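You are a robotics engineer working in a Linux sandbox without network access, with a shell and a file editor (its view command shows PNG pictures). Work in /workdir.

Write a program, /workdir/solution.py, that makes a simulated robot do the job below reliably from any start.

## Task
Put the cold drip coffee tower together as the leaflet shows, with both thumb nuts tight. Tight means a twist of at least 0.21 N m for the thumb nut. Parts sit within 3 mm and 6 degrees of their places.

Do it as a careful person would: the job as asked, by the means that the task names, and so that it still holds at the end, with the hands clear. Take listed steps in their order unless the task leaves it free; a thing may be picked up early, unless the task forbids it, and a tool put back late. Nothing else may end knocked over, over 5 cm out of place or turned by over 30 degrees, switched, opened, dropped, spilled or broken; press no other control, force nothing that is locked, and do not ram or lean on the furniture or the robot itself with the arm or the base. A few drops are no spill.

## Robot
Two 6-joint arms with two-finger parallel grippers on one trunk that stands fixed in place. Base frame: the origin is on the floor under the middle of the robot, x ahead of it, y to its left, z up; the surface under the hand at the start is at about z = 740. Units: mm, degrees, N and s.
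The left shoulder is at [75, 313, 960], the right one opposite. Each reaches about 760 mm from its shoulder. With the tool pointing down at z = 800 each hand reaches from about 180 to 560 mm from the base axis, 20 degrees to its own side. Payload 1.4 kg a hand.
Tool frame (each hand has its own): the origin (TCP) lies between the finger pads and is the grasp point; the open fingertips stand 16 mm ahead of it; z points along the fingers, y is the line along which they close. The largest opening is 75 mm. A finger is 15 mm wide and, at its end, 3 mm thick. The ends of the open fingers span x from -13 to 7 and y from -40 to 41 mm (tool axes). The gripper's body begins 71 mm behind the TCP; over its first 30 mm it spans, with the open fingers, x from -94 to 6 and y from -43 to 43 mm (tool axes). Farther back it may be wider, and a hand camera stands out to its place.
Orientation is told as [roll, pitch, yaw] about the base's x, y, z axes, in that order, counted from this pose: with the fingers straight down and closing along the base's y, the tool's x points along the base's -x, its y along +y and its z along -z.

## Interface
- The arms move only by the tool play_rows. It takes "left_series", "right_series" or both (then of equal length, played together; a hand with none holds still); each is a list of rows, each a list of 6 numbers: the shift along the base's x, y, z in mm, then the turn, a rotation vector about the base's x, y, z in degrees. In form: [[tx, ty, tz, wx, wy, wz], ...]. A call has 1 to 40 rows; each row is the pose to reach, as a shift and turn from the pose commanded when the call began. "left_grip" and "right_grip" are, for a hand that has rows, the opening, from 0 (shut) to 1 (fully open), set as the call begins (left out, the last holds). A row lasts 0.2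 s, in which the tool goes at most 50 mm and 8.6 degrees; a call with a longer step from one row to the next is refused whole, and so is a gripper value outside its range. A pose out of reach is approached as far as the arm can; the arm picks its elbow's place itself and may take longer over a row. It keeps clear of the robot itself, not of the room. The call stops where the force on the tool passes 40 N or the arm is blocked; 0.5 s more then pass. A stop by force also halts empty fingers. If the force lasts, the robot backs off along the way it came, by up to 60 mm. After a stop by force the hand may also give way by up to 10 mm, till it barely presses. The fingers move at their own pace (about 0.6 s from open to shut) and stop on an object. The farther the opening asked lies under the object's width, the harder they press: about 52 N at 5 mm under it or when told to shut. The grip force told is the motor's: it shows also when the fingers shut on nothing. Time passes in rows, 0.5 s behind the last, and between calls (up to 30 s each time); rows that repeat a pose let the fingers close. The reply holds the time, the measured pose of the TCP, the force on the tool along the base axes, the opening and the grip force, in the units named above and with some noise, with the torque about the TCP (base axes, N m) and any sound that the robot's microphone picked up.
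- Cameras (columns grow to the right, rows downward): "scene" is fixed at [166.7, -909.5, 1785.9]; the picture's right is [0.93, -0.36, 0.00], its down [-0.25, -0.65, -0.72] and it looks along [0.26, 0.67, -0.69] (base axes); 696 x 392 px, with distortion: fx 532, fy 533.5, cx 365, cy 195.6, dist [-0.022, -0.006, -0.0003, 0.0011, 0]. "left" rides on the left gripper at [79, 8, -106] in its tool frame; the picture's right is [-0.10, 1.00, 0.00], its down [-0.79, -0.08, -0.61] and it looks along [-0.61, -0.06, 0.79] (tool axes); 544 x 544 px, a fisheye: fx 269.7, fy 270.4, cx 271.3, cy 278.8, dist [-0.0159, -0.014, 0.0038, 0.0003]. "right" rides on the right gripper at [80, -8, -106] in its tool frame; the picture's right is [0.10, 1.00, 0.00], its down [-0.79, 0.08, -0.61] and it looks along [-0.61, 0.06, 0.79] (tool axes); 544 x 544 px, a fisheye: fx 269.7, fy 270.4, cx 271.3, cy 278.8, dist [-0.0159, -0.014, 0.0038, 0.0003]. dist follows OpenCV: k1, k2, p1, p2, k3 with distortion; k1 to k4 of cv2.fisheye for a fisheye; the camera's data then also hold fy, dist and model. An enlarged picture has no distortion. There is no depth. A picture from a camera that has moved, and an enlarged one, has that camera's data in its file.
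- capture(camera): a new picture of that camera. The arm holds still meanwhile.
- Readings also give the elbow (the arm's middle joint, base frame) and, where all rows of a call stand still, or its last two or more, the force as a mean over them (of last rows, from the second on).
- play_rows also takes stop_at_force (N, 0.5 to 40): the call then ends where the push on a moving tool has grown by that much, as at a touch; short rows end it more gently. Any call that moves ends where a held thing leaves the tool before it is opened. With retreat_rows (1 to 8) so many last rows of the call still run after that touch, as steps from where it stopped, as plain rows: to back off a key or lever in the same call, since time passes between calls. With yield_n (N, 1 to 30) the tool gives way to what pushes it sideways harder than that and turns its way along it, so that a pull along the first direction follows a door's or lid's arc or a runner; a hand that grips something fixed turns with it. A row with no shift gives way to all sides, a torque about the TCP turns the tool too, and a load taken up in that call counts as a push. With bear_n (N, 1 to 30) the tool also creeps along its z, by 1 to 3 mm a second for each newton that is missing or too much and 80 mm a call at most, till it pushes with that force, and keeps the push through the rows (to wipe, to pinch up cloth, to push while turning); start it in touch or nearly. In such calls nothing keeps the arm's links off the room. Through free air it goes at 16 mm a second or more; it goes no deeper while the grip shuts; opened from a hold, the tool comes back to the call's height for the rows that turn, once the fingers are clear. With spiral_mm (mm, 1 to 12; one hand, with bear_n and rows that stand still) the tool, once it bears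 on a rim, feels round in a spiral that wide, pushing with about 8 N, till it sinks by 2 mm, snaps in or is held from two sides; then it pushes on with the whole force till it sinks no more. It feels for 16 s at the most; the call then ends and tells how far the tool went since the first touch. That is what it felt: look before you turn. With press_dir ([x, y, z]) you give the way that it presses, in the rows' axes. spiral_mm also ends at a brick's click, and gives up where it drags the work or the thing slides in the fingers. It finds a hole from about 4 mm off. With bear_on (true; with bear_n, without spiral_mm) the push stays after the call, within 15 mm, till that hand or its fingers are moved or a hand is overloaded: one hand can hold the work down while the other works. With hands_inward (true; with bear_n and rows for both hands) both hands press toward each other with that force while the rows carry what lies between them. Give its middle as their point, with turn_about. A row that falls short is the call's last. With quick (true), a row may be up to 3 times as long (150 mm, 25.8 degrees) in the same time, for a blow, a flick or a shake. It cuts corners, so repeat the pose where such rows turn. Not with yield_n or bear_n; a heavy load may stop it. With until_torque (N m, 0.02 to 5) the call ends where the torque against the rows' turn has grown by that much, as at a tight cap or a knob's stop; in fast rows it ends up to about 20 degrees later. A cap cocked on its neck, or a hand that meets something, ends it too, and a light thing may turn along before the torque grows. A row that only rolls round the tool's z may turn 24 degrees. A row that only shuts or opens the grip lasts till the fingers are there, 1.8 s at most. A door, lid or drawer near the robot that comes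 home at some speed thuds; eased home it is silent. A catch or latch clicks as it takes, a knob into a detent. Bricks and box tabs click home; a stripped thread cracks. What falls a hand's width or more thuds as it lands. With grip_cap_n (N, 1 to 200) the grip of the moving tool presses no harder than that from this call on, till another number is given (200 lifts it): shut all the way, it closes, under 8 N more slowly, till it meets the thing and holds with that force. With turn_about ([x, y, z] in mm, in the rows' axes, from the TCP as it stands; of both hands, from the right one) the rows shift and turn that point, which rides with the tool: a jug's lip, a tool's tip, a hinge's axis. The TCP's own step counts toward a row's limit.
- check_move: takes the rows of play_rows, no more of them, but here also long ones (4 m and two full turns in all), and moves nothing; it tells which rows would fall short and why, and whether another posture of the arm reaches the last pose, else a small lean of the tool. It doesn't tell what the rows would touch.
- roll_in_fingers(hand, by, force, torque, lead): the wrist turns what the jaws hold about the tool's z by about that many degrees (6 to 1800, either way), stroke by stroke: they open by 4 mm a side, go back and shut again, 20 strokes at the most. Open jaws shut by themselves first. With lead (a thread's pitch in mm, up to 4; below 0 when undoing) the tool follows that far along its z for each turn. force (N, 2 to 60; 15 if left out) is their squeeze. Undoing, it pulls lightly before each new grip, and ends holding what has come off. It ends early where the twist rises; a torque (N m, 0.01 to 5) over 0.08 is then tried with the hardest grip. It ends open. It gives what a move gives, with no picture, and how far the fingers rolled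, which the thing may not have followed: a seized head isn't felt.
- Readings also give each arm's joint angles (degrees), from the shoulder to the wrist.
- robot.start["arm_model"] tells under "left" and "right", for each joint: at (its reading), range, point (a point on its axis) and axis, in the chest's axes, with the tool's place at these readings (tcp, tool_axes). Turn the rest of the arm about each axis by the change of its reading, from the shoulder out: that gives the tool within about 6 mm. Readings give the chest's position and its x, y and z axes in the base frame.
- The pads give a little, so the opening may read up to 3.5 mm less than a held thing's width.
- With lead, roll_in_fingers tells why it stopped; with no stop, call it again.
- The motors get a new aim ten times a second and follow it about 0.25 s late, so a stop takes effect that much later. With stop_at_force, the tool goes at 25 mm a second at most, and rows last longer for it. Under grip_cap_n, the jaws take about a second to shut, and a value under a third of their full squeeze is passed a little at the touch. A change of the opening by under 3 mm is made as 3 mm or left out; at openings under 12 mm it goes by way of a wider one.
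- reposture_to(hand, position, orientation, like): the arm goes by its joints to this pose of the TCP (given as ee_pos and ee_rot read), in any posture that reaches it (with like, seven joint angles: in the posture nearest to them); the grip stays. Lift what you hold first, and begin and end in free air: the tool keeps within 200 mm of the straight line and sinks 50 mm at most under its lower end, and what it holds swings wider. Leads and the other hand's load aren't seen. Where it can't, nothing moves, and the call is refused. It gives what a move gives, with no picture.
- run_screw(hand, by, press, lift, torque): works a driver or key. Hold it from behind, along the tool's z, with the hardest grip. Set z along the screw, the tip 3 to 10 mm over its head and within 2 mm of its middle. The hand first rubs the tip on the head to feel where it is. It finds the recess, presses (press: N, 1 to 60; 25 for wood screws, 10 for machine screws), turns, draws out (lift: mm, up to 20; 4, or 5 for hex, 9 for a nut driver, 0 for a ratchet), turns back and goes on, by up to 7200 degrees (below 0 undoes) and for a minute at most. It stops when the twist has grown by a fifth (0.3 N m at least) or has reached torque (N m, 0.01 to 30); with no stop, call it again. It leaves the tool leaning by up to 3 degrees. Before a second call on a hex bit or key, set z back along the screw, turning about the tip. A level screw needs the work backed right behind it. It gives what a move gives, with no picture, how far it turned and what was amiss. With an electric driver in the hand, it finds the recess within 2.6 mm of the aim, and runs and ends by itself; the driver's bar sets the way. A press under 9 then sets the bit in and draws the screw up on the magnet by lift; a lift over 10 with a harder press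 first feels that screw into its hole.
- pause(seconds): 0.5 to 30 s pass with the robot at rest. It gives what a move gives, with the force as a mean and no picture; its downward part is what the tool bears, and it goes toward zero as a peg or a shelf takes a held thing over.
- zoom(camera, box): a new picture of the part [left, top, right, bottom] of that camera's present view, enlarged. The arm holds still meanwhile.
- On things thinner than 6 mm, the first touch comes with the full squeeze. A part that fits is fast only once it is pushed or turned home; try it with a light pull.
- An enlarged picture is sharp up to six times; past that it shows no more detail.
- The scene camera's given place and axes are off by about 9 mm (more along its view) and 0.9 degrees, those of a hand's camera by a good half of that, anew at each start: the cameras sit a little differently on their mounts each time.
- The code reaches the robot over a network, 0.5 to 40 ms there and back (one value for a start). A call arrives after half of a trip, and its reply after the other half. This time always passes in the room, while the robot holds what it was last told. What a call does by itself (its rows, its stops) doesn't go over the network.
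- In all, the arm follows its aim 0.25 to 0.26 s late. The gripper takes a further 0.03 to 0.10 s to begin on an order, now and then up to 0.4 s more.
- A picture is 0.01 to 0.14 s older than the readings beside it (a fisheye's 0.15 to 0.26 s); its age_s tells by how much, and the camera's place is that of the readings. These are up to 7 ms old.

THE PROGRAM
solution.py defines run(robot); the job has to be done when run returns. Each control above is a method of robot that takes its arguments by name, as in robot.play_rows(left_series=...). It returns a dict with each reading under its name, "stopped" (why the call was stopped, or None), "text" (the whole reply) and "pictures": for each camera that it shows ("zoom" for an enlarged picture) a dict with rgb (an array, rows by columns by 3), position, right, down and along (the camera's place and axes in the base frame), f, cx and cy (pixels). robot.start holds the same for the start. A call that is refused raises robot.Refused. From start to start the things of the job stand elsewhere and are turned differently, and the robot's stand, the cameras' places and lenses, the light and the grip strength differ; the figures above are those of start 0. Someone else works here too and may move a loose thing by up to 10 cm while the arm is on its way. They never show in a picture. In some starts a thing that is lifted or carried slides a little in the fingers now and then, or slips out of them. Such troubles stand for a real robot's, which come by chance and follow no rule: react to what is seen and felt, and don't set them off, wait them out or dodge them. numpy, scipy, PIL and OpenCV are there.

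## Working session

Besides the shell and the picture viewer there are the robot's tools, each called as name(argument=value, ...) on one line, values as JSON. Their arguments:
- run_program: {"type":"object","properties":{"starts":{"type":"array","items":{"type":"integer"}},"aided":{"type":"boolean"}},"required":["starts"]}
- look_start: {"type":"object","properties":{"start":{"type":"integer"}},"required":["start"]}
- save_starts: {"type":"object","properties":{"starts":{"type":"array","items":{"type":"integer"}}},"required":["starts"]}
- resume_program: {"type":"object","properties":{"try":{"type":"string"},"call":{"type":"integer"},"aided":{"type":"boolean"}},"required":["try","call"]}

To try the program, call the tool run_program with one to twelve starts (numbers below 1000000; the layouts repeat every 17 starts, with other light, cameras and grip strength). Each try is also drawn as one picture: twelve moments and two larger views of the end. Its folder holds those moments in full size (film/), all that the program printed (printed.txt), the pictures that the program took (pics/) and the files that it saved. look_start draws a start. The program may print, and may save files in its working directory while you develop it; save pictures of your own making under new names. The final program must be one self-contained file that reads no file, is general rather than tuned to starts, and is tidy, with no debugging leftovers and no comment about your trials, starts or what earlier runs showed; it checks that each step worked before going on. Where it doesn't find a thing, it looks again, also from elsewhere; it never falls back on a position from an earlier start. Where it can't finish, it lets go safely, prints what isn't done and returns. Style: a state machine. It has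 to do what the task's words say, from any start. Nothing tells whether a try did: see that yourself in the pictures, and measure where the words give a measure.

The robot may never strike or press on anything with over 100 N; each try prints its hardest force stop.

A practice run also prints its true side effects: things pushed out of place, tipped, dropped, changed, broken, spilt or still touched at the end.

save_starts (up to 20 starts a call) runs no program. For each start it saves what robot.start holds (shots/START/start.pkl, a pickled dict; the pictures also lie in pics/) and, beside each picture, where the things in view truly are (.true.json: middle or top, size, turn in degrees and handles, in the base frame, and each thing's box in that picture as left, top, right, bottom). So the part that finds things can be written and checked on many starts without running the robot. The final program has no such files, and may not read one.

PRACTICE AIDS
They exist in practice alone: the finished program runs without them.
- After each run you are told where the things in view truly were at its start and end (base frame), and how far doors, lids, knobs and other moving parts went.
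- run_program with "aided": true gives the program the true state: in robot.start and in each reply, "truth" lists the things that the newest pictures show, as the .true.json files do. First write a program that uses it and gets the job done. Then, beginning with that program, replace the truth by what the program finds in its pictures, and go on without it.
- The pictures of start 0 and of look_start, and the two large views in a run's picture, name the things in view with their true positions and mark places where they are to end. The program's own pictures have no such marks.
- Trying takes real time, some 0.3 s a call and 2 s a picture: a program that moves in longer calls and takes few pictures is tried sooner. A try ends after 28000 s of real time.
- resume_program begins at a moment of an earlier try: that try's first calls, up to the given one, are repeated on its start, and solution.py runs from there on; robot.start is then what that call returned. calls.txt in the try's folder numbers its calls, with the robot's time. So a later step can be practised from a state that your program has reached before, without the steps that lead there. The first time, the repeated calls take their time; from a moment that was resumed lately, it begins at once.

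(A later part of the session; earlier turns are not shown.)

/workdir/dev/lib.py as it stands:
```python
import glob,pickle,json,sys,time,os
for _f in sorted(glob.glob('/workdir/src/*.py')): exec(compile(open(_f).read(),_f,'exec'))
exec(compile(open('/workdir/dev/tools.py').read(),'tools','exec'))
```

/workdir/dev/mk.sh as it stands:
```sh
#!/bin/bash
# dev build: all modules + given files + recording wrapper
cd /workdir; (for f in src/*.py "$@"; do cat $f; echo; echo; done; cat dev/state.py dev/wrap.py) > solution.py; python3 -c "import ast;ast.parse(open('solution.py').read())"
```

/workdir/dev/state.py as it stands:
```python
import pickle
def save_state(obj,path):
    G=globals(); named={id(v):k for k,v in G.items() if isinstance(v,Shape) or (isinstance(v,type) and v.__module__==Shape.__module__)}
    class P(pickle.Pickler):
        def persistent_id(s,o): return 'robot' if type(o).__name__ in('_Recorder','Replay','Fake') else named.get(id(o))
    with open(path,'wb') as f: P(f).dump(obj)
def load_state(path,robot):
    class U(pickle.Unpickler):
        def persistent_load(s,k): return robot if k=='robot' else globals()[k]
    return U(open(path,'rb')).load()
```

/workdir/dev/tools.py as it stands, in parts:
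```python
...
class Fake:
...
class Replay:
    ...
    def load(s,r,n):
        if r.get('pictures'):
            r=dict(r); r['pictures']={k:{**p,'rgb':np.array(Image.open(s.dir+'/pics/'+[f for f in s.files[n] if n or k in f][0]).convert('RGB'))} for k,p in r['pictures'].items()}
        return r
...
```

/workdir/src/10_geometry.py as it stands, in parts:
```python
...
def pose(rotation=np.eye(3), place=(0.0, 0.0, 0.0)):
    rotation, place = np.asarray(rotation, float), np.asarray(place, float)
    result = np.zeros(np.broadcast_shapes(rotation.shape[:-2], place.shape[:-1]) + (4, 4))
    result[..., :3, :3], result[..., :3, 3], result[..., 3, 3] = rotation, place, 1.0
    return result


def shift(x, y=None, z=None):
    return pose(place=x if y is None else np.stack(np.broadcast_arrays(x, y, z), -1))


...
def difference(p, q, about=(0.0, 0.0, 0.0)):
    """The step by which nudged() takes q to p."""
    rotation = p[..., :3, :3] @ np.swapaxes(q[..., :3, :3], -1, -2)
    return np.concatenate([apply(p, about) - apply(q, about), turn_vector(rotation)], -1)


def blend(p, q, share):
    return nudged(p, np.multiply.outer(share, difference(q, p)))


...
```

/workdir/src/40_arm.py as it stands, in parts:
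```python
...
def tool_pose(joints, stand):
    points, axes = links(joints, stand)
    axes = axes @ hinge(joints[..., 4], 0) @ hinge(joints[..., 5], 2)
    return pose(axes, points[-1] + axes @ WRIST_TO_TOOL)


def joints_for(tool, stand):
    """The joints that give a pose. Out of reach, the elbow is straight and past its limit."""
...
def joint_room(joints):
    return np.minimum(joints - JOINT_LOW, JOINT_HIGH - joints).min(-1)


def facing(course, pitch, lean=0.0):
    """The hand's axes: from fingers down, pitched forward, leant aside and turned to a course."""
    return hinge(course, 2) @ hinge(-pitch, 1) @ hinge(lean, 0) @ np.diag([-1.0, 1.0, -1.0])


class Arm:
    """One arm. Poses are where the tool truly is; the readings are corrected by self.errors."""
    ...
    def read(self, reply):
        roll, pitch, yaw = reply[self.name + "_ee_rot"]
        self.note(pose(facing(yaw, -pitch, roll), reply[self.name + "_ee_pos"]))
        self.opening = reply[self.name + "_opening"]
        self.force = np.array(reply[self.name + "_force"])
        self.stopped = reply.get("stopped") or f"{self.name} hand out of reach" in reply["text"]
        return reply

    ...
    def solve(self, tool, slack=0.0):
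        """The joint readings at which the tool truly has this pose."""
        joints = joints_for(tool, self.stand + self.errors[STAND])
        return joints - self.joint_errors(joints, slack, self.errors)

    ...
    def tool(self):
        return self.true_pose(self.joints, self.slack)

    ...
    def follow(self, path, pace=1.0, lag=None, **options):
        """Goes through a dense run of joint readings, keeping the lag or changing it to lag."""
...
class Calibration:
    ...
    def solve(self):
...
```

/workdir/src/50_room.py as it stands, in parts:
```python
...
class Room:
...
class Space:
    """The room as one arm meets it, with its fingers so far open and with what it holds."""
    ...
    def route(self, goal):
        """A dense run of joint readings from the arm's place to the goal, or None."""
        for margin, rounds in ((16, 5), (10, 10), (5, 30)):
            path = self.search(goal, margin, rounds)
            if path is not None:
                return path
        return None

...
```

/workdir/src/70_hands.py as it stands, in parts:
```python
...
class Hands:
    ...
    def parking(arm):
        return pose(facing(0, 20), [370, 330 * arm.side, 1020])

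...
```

```bash
cd /workdir && python3 - <<'E'
import pickle
st,calls=pickle.load(open('runs/022_start0/calls.pkl','rb'))
for n,k,r in calls[-3:]:
    print([l for l in r['text'].split('\n') if not l.startswith(('left_','right_','chest','t:'))]); print(k['right_series'][:4], k['right_series'][-1])
E
cat > /tmp/t.py <<'E'
exec(open('dev/lib.py').read()); exec(open('dev/x3.py').read())
hands,done,k=load_state('runs/022_start0/state_203.pkl',Fake(None))
a=hands.room.arms[1]; print(a.joints,a.lag)
p=Space(hands.room,a,75).route(a.solve(hands.parking(a))); print(p[::8])
E
python3 /tmp/t.py
```

```text
["right hand out of reach, approached as far as the arm can: row 1 (row 1: the arm would meet the robot's body; short by 12.0 mm and 0.0 degrees)", "right joints allow a turn about the tool's z of: [0.0, -80.0]"]
[[0.955, 2.916, 11.471, -0.005, 0.002, -0.0], [2.364, 7.216, 35.154, -0.015, 0.005, -0.0], [3.15, 9.617, 72.135, -0.031, 0.01, -0.0], [2.247, 6.861, 110.189, -0.046, 0.015, -0.0]] [75.715, -415.891, 184.687, -13.816, 51.507, -18.099]
["right hand out of reach, approached as far as the arm can: row 1 (row 1: the arm would meet the robot's body; short by 12.0 mm and 0.0 degrees)", "right joints allow a turn about the tool's z of: [0.0, -80.0]"]
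[[0.914, 2.821, 11.052, -0.005, 0.002, 0.0], [2.283, 7.049, 33.844, -0.015, 0.005, -0.0], [3.123, 9.642, 69.409, -0.03, 0.01, -0.0], [2.404, 7.42, 106.032, -0.044, 0.014, -0.0]] [76.786, -416.669, 183.956, -14.029, 51.636, -18.138]
["right hand out of reach, approached as far as the arm can: row 1 (row 1: the arm would meet the robot's body; short by 12.0 mm and 0.0 degrees)", "right joints allow a turn about the tool's z of: [0.0, -80.0]"]
[[0.932, 2.882, 11.307, -0.005, 0.002, 0.0], [2.316, 7.159, 34.642, -0.015, 0.005, 0.0], [3.12, 9.644, 71.069, -0.03, 0.01, 0.0], [2.293, 7.087, 108.567, -0.045, 0.015, 0.0]] [76.886, -416.769, 183.956, -14.029, 51.636, -18.138]
[ 71.86  34.54 134.58 -59.27  48.88  19.6 ] [-0.47  0.08  0.13 -0.1  -0.02 -0.05]
[[ 71.86  33.48 133.91 -57.54  48.88  19.6 ]
 [ 71.86  25.02 128.55 -43.7   48.88  19.6 ]
 [ 71.86  16.55 123.19 -29.86  48.88  19.6 ]
 [ 71.86   8.09 117.83 -16.02  48.88  19.6 ]
 [ 70.56   0.66 112.84  -2.8   48.03  19.2 ]
 [ 60.11   0.5  110.36   6.06  41.29  15.95]
 [ 49.67   0.34 107.89  14.91  34.55  12.71]
 [ 39.22   0.18 105.41  23.77  27.81   9.46]
 [ 28.78   0.01 102.94  32.63  21.07   6.22]
 [ 18.33  -0.15 100.46  41.48  14.33   2.97]
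 [  7.89  -0.31  97.98  50.34   7.59  -0.28]
 [ -2.56  -0.47  95.51  59.2    0.85  -3.52]]
```

```bash
cd /workdir && cat > dev/x4.py <<'E'
def run(robot):
    arms=[Arm(robot,'left'),Arm(robot,'right')]; room=Room(arms); rng=np.random.default_rng(1); out=[]
    for a in arms:
        p=a.tool[:3,3]; a.follow(np.linspace(a.joints,a.solve(pose(facing(0,20),[370,330*a.side,1020])),12))
    a=arms[1]; n=0
    while n<160:
        c,p=rng.uniform(-20,90),rng.choice([0,20,40,55,72,72,85]); y=rng.uniform(-330,150); z=rng.uniform(790,1000)
        start=pose(facing(c,p),[400,y,z]); end=pose(facing(c,p),[rng.uniform(130,260),y,z])
        if rng.random()<.4: start=shift(0,0,1080-z)@end
        P=blend(start,end,np.linspace(0,1,34)); J=joints_for(P,a.stand); ok=joint_room(J)>0
        m=34 if ok.all() else ok.argmin()
        if m<12: continue
        lead=tool_pose(np.linspace(a.joints,joints_for(shift(0,0,max(0,1030-start[2,3]))@start,a.stand),5)[1:],a.stand)
        P=np.vstack([lead,P[:m]]); n+=1
        try: r=robot.check_move(right_series=difference(P,a.aim).round(2).tolist())
        except robot.Refused as e: continue
        out.append((P,r['text']))
    pickle.dump(out,open('probe.pkl','wb'))
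E
dev/mk.sh dev/x4.py
```

```text
(no output)
```

run_program(starts=[0], aided=true)

```text
start 0: the program ran to its end; ended at 8 s after 162 calls; force stops 0; side effects: none; picture: runs/023_start0/film.png
truly, at the start (base frame, mm): dripper base middle [457.0, -9.0, 853.0], turned 156.0 degrees; pillar sleeve middle [468.0, 311.0, 791.0], turned -89.0 degrees; pillar sleeve middle [451.0, -326.0, 791.0], turned -88.0 degrees; dripper shelf middle [708.0, 332.0, 753.0], turned 107.0 degrees; pillar sleeve middle [469.0, 241.0, 791.0], turned -89.0 degrees; pillar sleeve middle [449.0, -256.0, 791.0], turned -88.0 degrees; dripper shelf middle [569.0, 243.0, 754.0], turned -90.0 degrees; small carafe middle [560.0, -350.0, 781.0], turned -39.0 degrees; filter cup middle [541.0, -180.0, 776.0], turned -85.0 degrees; coffee sieve middle [589.0, -251.0, 772.0], turned -88.0 degrees; dripper tank middle [665.0, -161.0, 789.0], turned -121.0 degrees; knobbed lid middle [506.0, -262.0, 763.0], turned 4.0 degrees; thumb nut middle [447.0, 177.0, 756.0], turned 152.0 degrees; thumb nut middle [650.0, -234.0, 756.0], turned -11.0 degrees; dripper cup board middle [549.0, -253.0, 753.0], turned -88.0 degrees
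truly, at the end (base frame, mm): dripper base middle [457.0, -9.0, 853.0], turned 156.0 degrees; pillar sleeve middle [468.0, 311.0, 791.0], turned -89.0 degrees; pillar sleeve middle [451.0, -326.0, 791.0], turned -88.0 degrees; dripper shelf middle [708.0, 332.0, 753.0], turned 107.0 degrees; pillar sleeve middle [469.0, 241.0, 791.0], turned -89.0 degrees; pillar sleeve middle [449.0, -256.0, 791.0], turned -88.0 degrees; dripper shelf middle [569.0, 243.0, 754.0], turned -90.0 degrees; small carafe middle [560.0, -350.0, 781.0], turned -39.0 degrees; filter cup middle [541.0, -180.0, 776.0], turned -85.0 degrees; coffee sieve middle [589.0, -251.0, 772.0], turned -88.0 degrees; dripper tank middle [665.0, -161.0, 789.0], turned -121.0 degrees; knobbed lid middle [506.0, -262.0, 763.0], turned 4.0 degrees; thumb nut middle [447.0, 177.0, 756.0], turned 152.0 degrees; thumb nut middle [650.0, -234.0, 756.0], turned -11.0 degrees; dripper cup board middle [549.0, -253.0, 753.0], turned -88.0 degrees; dripper frame board middle [569.0, 243.0, 753.0], turned -89.0 degrees
```

```bash
cd /workdir; wc -l src/*.py dev/*.py; cat dev/x4.py
```

```text
    11 src/00_head.py
   115 src/10_geometry.py
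   256 src/20_shapes.py
   228 src/30_camera.py
   175 src/35_finder.py
   252 src/40_arm.py
   181 src/50_room.py
   102 src/55_grips.py
   134 src/60_eyes.py
   177 src/70_hands.py
   118 src/75_base.py
    32 dev/a6.py
    16 dev/am.py
    29 dev/col.py
    46 dev/fingers.py
    86 dev/kin0.py
    11 dev/lay2.py
    20 dev/layouts.py
     3 dev/lib.py
    12 dev/mont.py
    12 dev/mv.py
    33 dev/reg.py
    18 dev/reg2.py
    14 dev/see.py
    10 dev/state.py
     8 dev/t.py
    10 dev/t2.py
    18 dev/tb.py
    48 dev/tf.py
    75 dev/tools.py
    37 dev/tune.py
   248 dev/v0.py
     7 dev/why.py
    33 dev/wrap.py
    59 dev/x1.py
    18 dev/x2.py
    62 dev/x3.py
    18 dev/x4.py
  2732 total
def run(robot):
    arms=[Arm(robot,'left'),Arm(robot,'right')]; room=Room(arms); rng=np.random.default_rng(1); out=[]
    for a in arms:
        p=a.tool[:3,3]; a.follow(np.linspace(a.joints,a.solve(pose(facing(0,20),[370,330*a.side,1020])),12))
    a=arms[1]; n=0
    while n<160:
        c,p=rng.uniform(-20,90),rng.choice([0,20,40,55,72,72,85]); y=rng.uniform(-330,150); z=rng.uniform(790,1000)
        start=pose(facing(c,p),[400,y,z]); end=pose(facing(c,p),[rng.uniform(130,260),y,z])
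        if rng.random()<.4: start=shift(0,0,1080-z)@end
        P=blend(start,end,np.linspace(0,1,34)); J=joints_for(P,a.stand); ok=joint_room(J)>0
        m=34 if ok.all() else ok.argmin()
        if m<12: continue
        lead=tool_pose(np.linspace(a.joints,joints_for(shift(0,0,max(0,1030-start[2,3]))@start,a.stand),5)[1:],a.stand)
        P=np.vstack([lead,P[:m]]); n+=1
        try: r=robot.check_move(right_series=difference(P,a.aim).round(2).tolist())
        except robot.Refused as e: continue
        out.append((P,r['text']))
    pickle.dump(out,open('probe.pkl','wb'))
```

```bash
cd /workdir; cat src/00_head.py src/10_geometry.py src/40_arm.py
```

```text
"""Puts the cold drip coffee tower together as its leaflet shows."""
from collections import namedtuple
from copy import copy
from functools import lru_cache

import cv2
import numpy as np
from scipy.spatial import ConvexHull
from scipy.spatial.transform import Rotation

cv2.setNumThreads(1)
# ----------------------------------------------------------------------------------------------
# Rigid motions. Lengths are mm, angles degrees, poses 4 x 4 matrices (or stacks of them).
# ----------------------------------------------------------------------------------------------

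EX, EY, UP = np.eye(3)


def norm(v):
    return np.sqrt(np.sum(np.square(v), axis=-1))


def unit(v):
    return v / np.maximum(norm(v), 1e-9)[..., None]


def dot(a, b):
    return np.sum(a * b, axis=-1)


def turn(vector):
    """The rotation matrix of a rotation vector."""
    vector = np.radians(np.asarray(vector, float))
    return Rotation.from_rotvec(vector.reshape(-1, 3)).as_matrix().reshape(vector.shape + (3,))


def turn_vector(matrix):
    flat = Rotation.from_matrix(matrix.reshape(-1, 3, 3)).as_rotvec()
    return np.degrees(flat).reshape(matrix.shape[:-1])


def turn_onto(a, b):
    """The shortest rotation that takes direction a to direction b."""
    axis = np.cross(a, b)
    angle = np.degrees(np.arctan2(norm(axis), dot(a, b)))
    axis = np.where(norm(axis)[..., None] > 1e-9, axis, np.cross(a, [0.6, 0.8, 1e-3]))
    return turn(unit(axis) * angle[..., None])


def angle_between(a, b):
    return np.degrees(np.arctan2(norm(np.cross(a, b)), dot(a, b)))


def pose(rotation=np.eye(3), place=(0.0, 0.0, 0.0)):
    rotation, place = np.asarray(rotation, float), np.asarray(place, float)
    result = np.zeros(np.broadcast_shapes(rotation.shape[:-2], place.shape[:-1]) + (4, 4))
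    result[..., :3, :3], result[..., :3, 3], result[..., 3, 3] = rotation, place, 1.0
    return result


def shift(x, y=None, z=None):
    return pose(place=x if y is None else np.stack(np.broadcast_arrays(x, y, z), -1))


def spin(angle, axis=UP):
    return pose(turn(np.multiply.outer(angle, axis)))


def inverse(p):
    back = np.swapaxes(p[..., :3, :3], -1, -2)
    return pose(back, -(back @ p[..., :3, 3:])[..., 0])


def apply(p, points):
    """Points (n, 3) or one point, moved by a pose or by each of a stack of poses."""
    points = np.asarray(points, float)
    if points.ndim == 1:
        return p[..., :3, :3] @ points + p[..., :3, 3]
    return points @ np.swapaxes(p[..., :3, :3], -1, -2) + p[..., None, :3, 3]


def nudged(p, step, about=(0.0, 0.0, 0.0)):
    """p shifted by step[:3] and turned by step[3:] about its own point `about`."""
    step = np.asarray(step, float)
    rotation = turn(step[..., 3:]) @ p[..., :3, :3]
    return pose(rotation, apply(p, about) + step[..., :3] - rotation @ np.asarray(about, float))


def difference(p, q, about=(0.0, 0.0, 0.0)):
    """The step by which nudged() takes q to p."""
    rotation = p[..., :3, :3] @ np.swapaxes(q[..., :3, :3], -1, -2)
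    return np.concatenate([apply(p, about) - apply(q, about), turn_vector(rotation)], -1)


def blend(p, q, share):
    return nudged(p, np.multiply.outer(share, difference(q, p)))


def drawn_back(tool, distance):
    return tool @ shift(0, 0, -np.asarray(distance, float))


def raised(place, height):
    return shift(0, 0, np.asarray(height, float)) @ place


def heading(v):
    return np.degrees(np.arctan2(v[..., 1], v[..., 0]))


def wrapped(angle, period=360.0):
    return (angle + period / 2) % period - period / 2


def grid(*axes):
    """All combinations of the given values, one a row."""
    return np.stack(np.meshgrid(*axes, indexing="ij"), -1).reshape(-1, len(axes)).astype(float)


def spaced(low, high, step):
    return np.linspace(low, high, int(np.ceil((high - low) / step)) + 1)


def circle(count):
    angle = np.arange(count) * 2 * np.pi / count
    return np.stack([np.cos(angle), np.sin(angle), 0 * angle], 1)
# ----------------------------------------------------------------------------------------------
# The arms. Their joints are: yaw, shoulder, elbow, wrist pitch, wrist lean and roll.
# ----------------------------------------------------------------------------------------------

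SHOULDER_OUT, UPPER_ARM, FOREARM, ELBOW_BEND, WRIST_LINK = 20.0, 264.0, 252.25, 13.755, 74.0
WRIST_TO_TOOL = np.array([44.0, 0.0, 166.33])
JOINT_LOW = np.array([-140, -80, ELBOW_BEND + 10, -86, -84, -114])
JOINT_HIGH = np.array([140, 112, 168, 87, 84, 114])
MOST_LAG = 60.0

# What may be wrong in an arm's readings, and by about how much.
OFFSET, PLAY, SAG, STAND, MOUNT = (slice(0, 6), slice(6, 12), slice(12, 15), slice(15, 18),
                                   slice(18, 24))
ERROR_SPREAD = np.array([1.2, 1.2, 1.5, 3, 1.5, 2] + [0.04] * 6 + [0.4] * 3 + [7, 7, 3]
                        + [4, 4, 4, 0.6, 0.6, 0.6])
USUAL_ERRORS = np.eye(len(ERROR_SPREAD))[PLAY.start] * -0.13


class Setback(Exception):
    """Something has not gone as planned, and the job has to take stock."""


def hinge(angle, axis):
    """Rotation matrices about the x, y or z axis (0, 1, 2)."""
    result = np.zeros(np.shape(angle) + (3, 3))
    i, j = (axis + 1) % 3, (axis + 2) % 3
    cos, sin = np.cos(np.radians(angle)), np.sin(np.radians(angle))
    result[..., axis, axis], result[..., i, i], result[..., j, j] = 1, cos, cos
    result[..., i, j], result[..., j, i] = -sin, sin
    return result


def links(joints, stand):
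    """Shoulder, elbow, forearm's end and wrist, and the axes of the last link."""
    yaw, shoulder, elbow, pitch = np.moveaxis(joints[..., :4], -1, 0)
    plane = hinge(yaw, 2)
    points = [stand + SHOULDER_OUT * plane[..., 0]]
    for length, angle in ((UPPER_ARM, shoulder), (FOREARM, shoulder + elbow - ELBOW_BEND),
                          (WRIST_LINK, shoulder + elbow + pitch)):
        axes = plane @ hinge(angle, 1)
        points.append(points[-1] + length * axes[..., 2])
    return points, axes


def tool_pose(joints, stand):
    points, axes = links(joints, stand)
    axes = axes @ hinge(joints[..., 4], 0) @ hinge(joints[..., 5], 2)
    return pose(axes, points[-1] + axes @ WRIST_TO_TOOL)


def joints_for(tool, stand):
    """The joints that give a pose. Out of reach, the elbow is straight and past its limit."""
    wrist = apply(tool, -WRIST_TO_TOOL) - stand
    yaw = heading(wrist)
    axes = hinge(-yaw, 2) @ tool[..., :3, :3]
    slope = np.arctan2(axes[..., 0, 2], axes[..., 2, 2]) % (2 * np.pi)
    out = np.hypot(wrist[..., 0], wrist[..., 1]) - SHOULDER_OUT - WRIST_LINK * np.sin(slope)
    up = wrist[..., 2] - WRIST_LINK * np.cos(slope)
    cos = np.clip((out ** 2 + up ** 2 - UPPER_ARM ** 2 - FOREARM ** 2) / (2 * UPPER_ARM * FOREARM),
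                  -1, 1)
    bend = np.arccos(cos)
    shoulder = np.arctan2(out, up) - np.arctan2(FOREARM * np.sin(bend), UPPER_ARM + FOREARM * cos)
    bend = bend + np.radians(ELBOW_BEND)
    lean = -np.arcsin(np.clip(axes[..., 1, 2], -1, 1))
    roll = np.arctan2(axes[..., 1, 0], axes[..., 1, 1])
    return np.degrees(np.stack([np.radians(yaw), shoulder, bend, slope - shoulder - bend, lean,
                                roll], -1))


def joint_room(joints):
    return np.minimum(joints - JOINT_LOW, JOINT_HIGH - joints).min(-1)


def facing(course, pitch, lean=0.0):
    """The hand's axes: from fingers down, pitched forward, leant aside and turned to a course."""
    return hinge(course, 2) @ hinge(-pitch, 1) @ hinge(lean, 0) @ np.diag([-1.0, 1.0, -1.0])


class Arm:
    """One arm. Poses are where the tool truly is; the readings are corrected by self.errors."""

    def __init__(self, robot, name):
        self.robot, self.name, self.side = robot, name, 1 if name == "left" else -1
        self.stand = np.array([60.0, 300.0 * self.side, 960.0])
        self.errors = USUAL_ERRORS.copy()
        self.joints, self.slack = None, np.zeros(6)
        self.held = self.twin = None
        self.read(robot.start)
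        self.aim = self.reading
        self.mount = inverse(self.reading) @ Picture(robot.start["pictures"][name]).told

    def note(self, reading):
        """Keeps a reading of the tool's pose, and which way each joint took up its play last."""
        joints = joints_for(reading, self.stand)
        if self.joints is not None:
            self.slack = np.clip(self.slack + (joints - self.joints) / 0.15, -1, 1)
        self.reading, self.joints = reading, joints

    def read(self, reply):
        roll, pitch, yaw = reply[self.name + "_ee_rot"]
        self.note(pose(facing(yaw, -pitch, roll), reply[self.name + "_ee_pos"]))
        self.opening = reply[self.name + "_opening"]
        self.force = np.array(reply[self.name + "_force"])
        self.stopped = reply.get("stopped") or f"{self.name} hand out of reach" in reply["text"]
        return reply

    def joint_errors(self, joints, slack, errors):
        points, _ = links(joints, np.zeros(3))
        levers = np.stack([norm((points[3] - p)[..., :2]) for p in points[:3]], -1)
        sag = errors[..., SAG] * (levers / [300, 250, 74] - 1)
        return errors[..., OFFSET] + errors[..., PLAY] * slack + sag @ np.eye(6)[1:4]

    def true_pose(self, joints, slack=0.0, errors=None):
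        errors = self.errors if errors is None else errors
        return tool_pose(joints + self.joint_errors(joints, slack, errors),
                         self.stand + errors[..., STAND])

    def true_mount(self, errors=None):
        return nudged(self.mount, (self.errors if errors is None else errors)[..., MOUNT])

    def solve(self, tool, slack=0.0):
        """The joint readings at which the tool truly has this pose."""
        joints = joints_for(tool, self.stand + self.errors[STAND])
        return joints - self.joint_errors(joints, slack, self.errors)

    @property
    def tool(self):
        return self.true_pose(self.joints, self.slack)

    @property
    def lag(self):
        """How far the command lies beyond the tool: the soft joints' answer to a load or a touch."""
        return difference(self.aim, self.reading)

    def play(self, aims, opening=None, **options):
        """Commands these poses, one a row. Tells whether the call ran to its end."""
        if opening is not None:
            options[self.name + "_grip"] = float(np.clip(opening / FULL_OPENING, 0, 1))
        for first in range(0, len(aims), 40):
            rows = difference(aims[first:first + 40], self.aim).round(3)
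            self.read(self.robot.play_rows(**{self.name + "_series": rows.tolist()}, **options))
            self.aim = self.reading if self.stopped else nudged(self.aim, rows[-1])
            if self.stopped:
                return False
            if norm(self.lag[:3]) > MOST_LAG:
                raise Setback(f"the {self.name} hand is held back")
        return True

    def follow(self, path, pace=1.0, lag=None, **options):
        """Goes through a dense run of joint readings, keeping the lag or changing it to lag."""
        path = np.vstack([self.joints, path])
        poses = tool_pose(path, self.stand)
        lags = np.hstack([np.tile(self.lag[:3], (len(path), 1)),
                          poses[:, :3, :3] @ (self.lag[3:] @ self.reading[:3, :3])])
        if lag is not None:
            lags += np.linspace(0, 1, len(path))[:, None] * (lag - lags)
        poses = nudged(poses, lags)
        steps = difference(poses[1:], poses[:-1])
        cost = np.max([norm(steps[:, :3]) / 42, norm(steps[:, 3:]) / 7.5,
                       np.abs(np.diff(path, axis=0)).max(1) / 9], 0)
        done = np.r_[0, np.cumsum(cost + 1e-6)] / pace
        count = int(done[-1] + 3) if done[-1] > 0.5 else 1
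        speed = np.minimum(np.minimum(np.arange(count) + 1, count - np.arange(count)), 3)
        times = np.r_[np.cumsum(speed), speed.sum()] * done[-1] / speed.sum()
        at = np.interp(times, done, np.arange(len(path)))
        before = np.minimum(at.astype(int), len(path) - 2)
        return self.play(nudged(poses[before], steps[before] * (at - before)[:, None]), **options)

    def line(self, goal, start=None):
        """The joint readings along a straight way."""
        start = self.tool if start is None else start
        step = difference(goal, start)
        count = int(max(norm(step[:3]) / 8, norm(step[3:]) / 3)) + 1
        poses = blend(start, goal, np.arange(1, count + 1) / count)
        moved = self.solve(poses) - self.solve(start)
        return self.solve(poses, np.clip(self.slack + moved / 0.15, -1, 1))

    def slide(self, goal, pace=0.5, **options):
        return self.follow(self.line(goal), pace, **options)

    def settle(self, goal, tolerance=0.8, tries=4):
        """Makes up for what the soft joints leave of a move; height counts less."""
        for _ in range(tries):
            miss = difference(goal, self.tool)
            if norm(miss * [1, 1, 0.3, 1, 1, 1]) < tolerance:
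                break
            self.slide(goal)

    def grip(self, opening, **options):
        self.play(np.array([self.aim] * 2), opening, **options)


class Calibration:
    """Learns the arms' errors from sightings of the tower's base and of the own fingers."""

    def __init__(self, arms):
        self.arms, self.sightings, self.stations, self.ties = arms, [], [], []

    def new_station(self, base, tie):
        """The base may have come to stand somewhere else, about tie mm from its last station."""
        station = np.r_[base[:2, 3], heading(base[:3, 0])]
        if self.stations:
            station[2] = self.stations[-1][2] + wrapped(station[2] - self.stations[-1][2])
        self.stations.append(station)
        self.ties.append(tie * np.array([1, 1, 0.6]))

    def base(self):
        return self.on_table(self.stations[-1])

    @staticmethod
    def on_table(station):
        return pose(hinge(station[..., 2], 2), station * [1, 1, 0] + UP * TABLE)

    def add(self, view, shape, fit):
        floor = ([0.4, 0.4, 0.6], 0.15) if shape is BASE else ([0.15, 0.15, 0.7], [3, 3, 1])
        axes = np.kron(np.eye(2), view.camera[:3, :3])
        noise = axes.T @ scatter(fit, within(*floor, view.camera[:3, :3])) @ axes
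        self.sightings.append((view.arm, view.joints, view.slack, shape.middle,
                               len(self.stations) - 1 if shape is BASE else None,
                               view.to_camera @ fit.pose, np.linalg.inv(np.linalg.cholesky(noise))))
        self.solve()
        view.locate()

    def solve(self):
        size, count = len(ERROR_SPREAD), len(self.stations)
        state = np.concatenate([arm.errors for arm in self.arms] + self.stations)
        usual = np.concatenate([USUAL_ERRORS] * 2 + self.stations[:1] + [np.zeros(3)] * (count - 1))
        spread = np.concatenate([ERROR_SPREAD] * 2 + self.ties)
        changes = np.eye(len(state))
        changes[2 * size:, 2 * size:] -= np.eye(3 * count, k=-3)
        for round_ in range(5 if len(self.sightings) < 10 else 3):
            miss = (changes @ state - usual) / spread
            weight = np.where(np.arange(len(state)) < 2 * size, 1, 1 / (1 + miss ** 2 / 4))
            effect = changes.T / spread
            firmness, pull = weight * effect @ effect.T, -(weight * effect) @ miss
            for arm, joints, slack, middle, station, seen, whiten in self.sightings:
                own = np.r_[self.arms.index(arm) * size + np.arange(size),
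                            [] if station is None else 2 * size + 3 * station + np.arange(3)].astype(int)
                trials = state[own] + 0.01 * np.eye(len(own) + 1, len(own), -1)
                expected = inverse(arm.true_mount(trials))
                if station is not None:
                    expected = (expected @ inverse(arm.true_pose(joints, slack, trials))
                                @ self.on_table(trials[:, size:]))
                miss = difference(expected, seen, middle) @ whiten.T
                effect = (miss[1:] - miss[0]) / 0.01
                weight = 1 / (1 + miss[0] @ miss[0] / 25) if round_ else 1.0
                firmness[np.ix_(own, own)] += weight * effect @ effect.T
                pull[own] -= weight * effect @ miss[0]
            state = state + np.linalg.solve(firmness, pull)
        for i, arm in enumerate(self.arms):
            arm.errors = state[i * size:][:size]
        self.stations = list(state[2 * size:].reshape(-1, 3))
```

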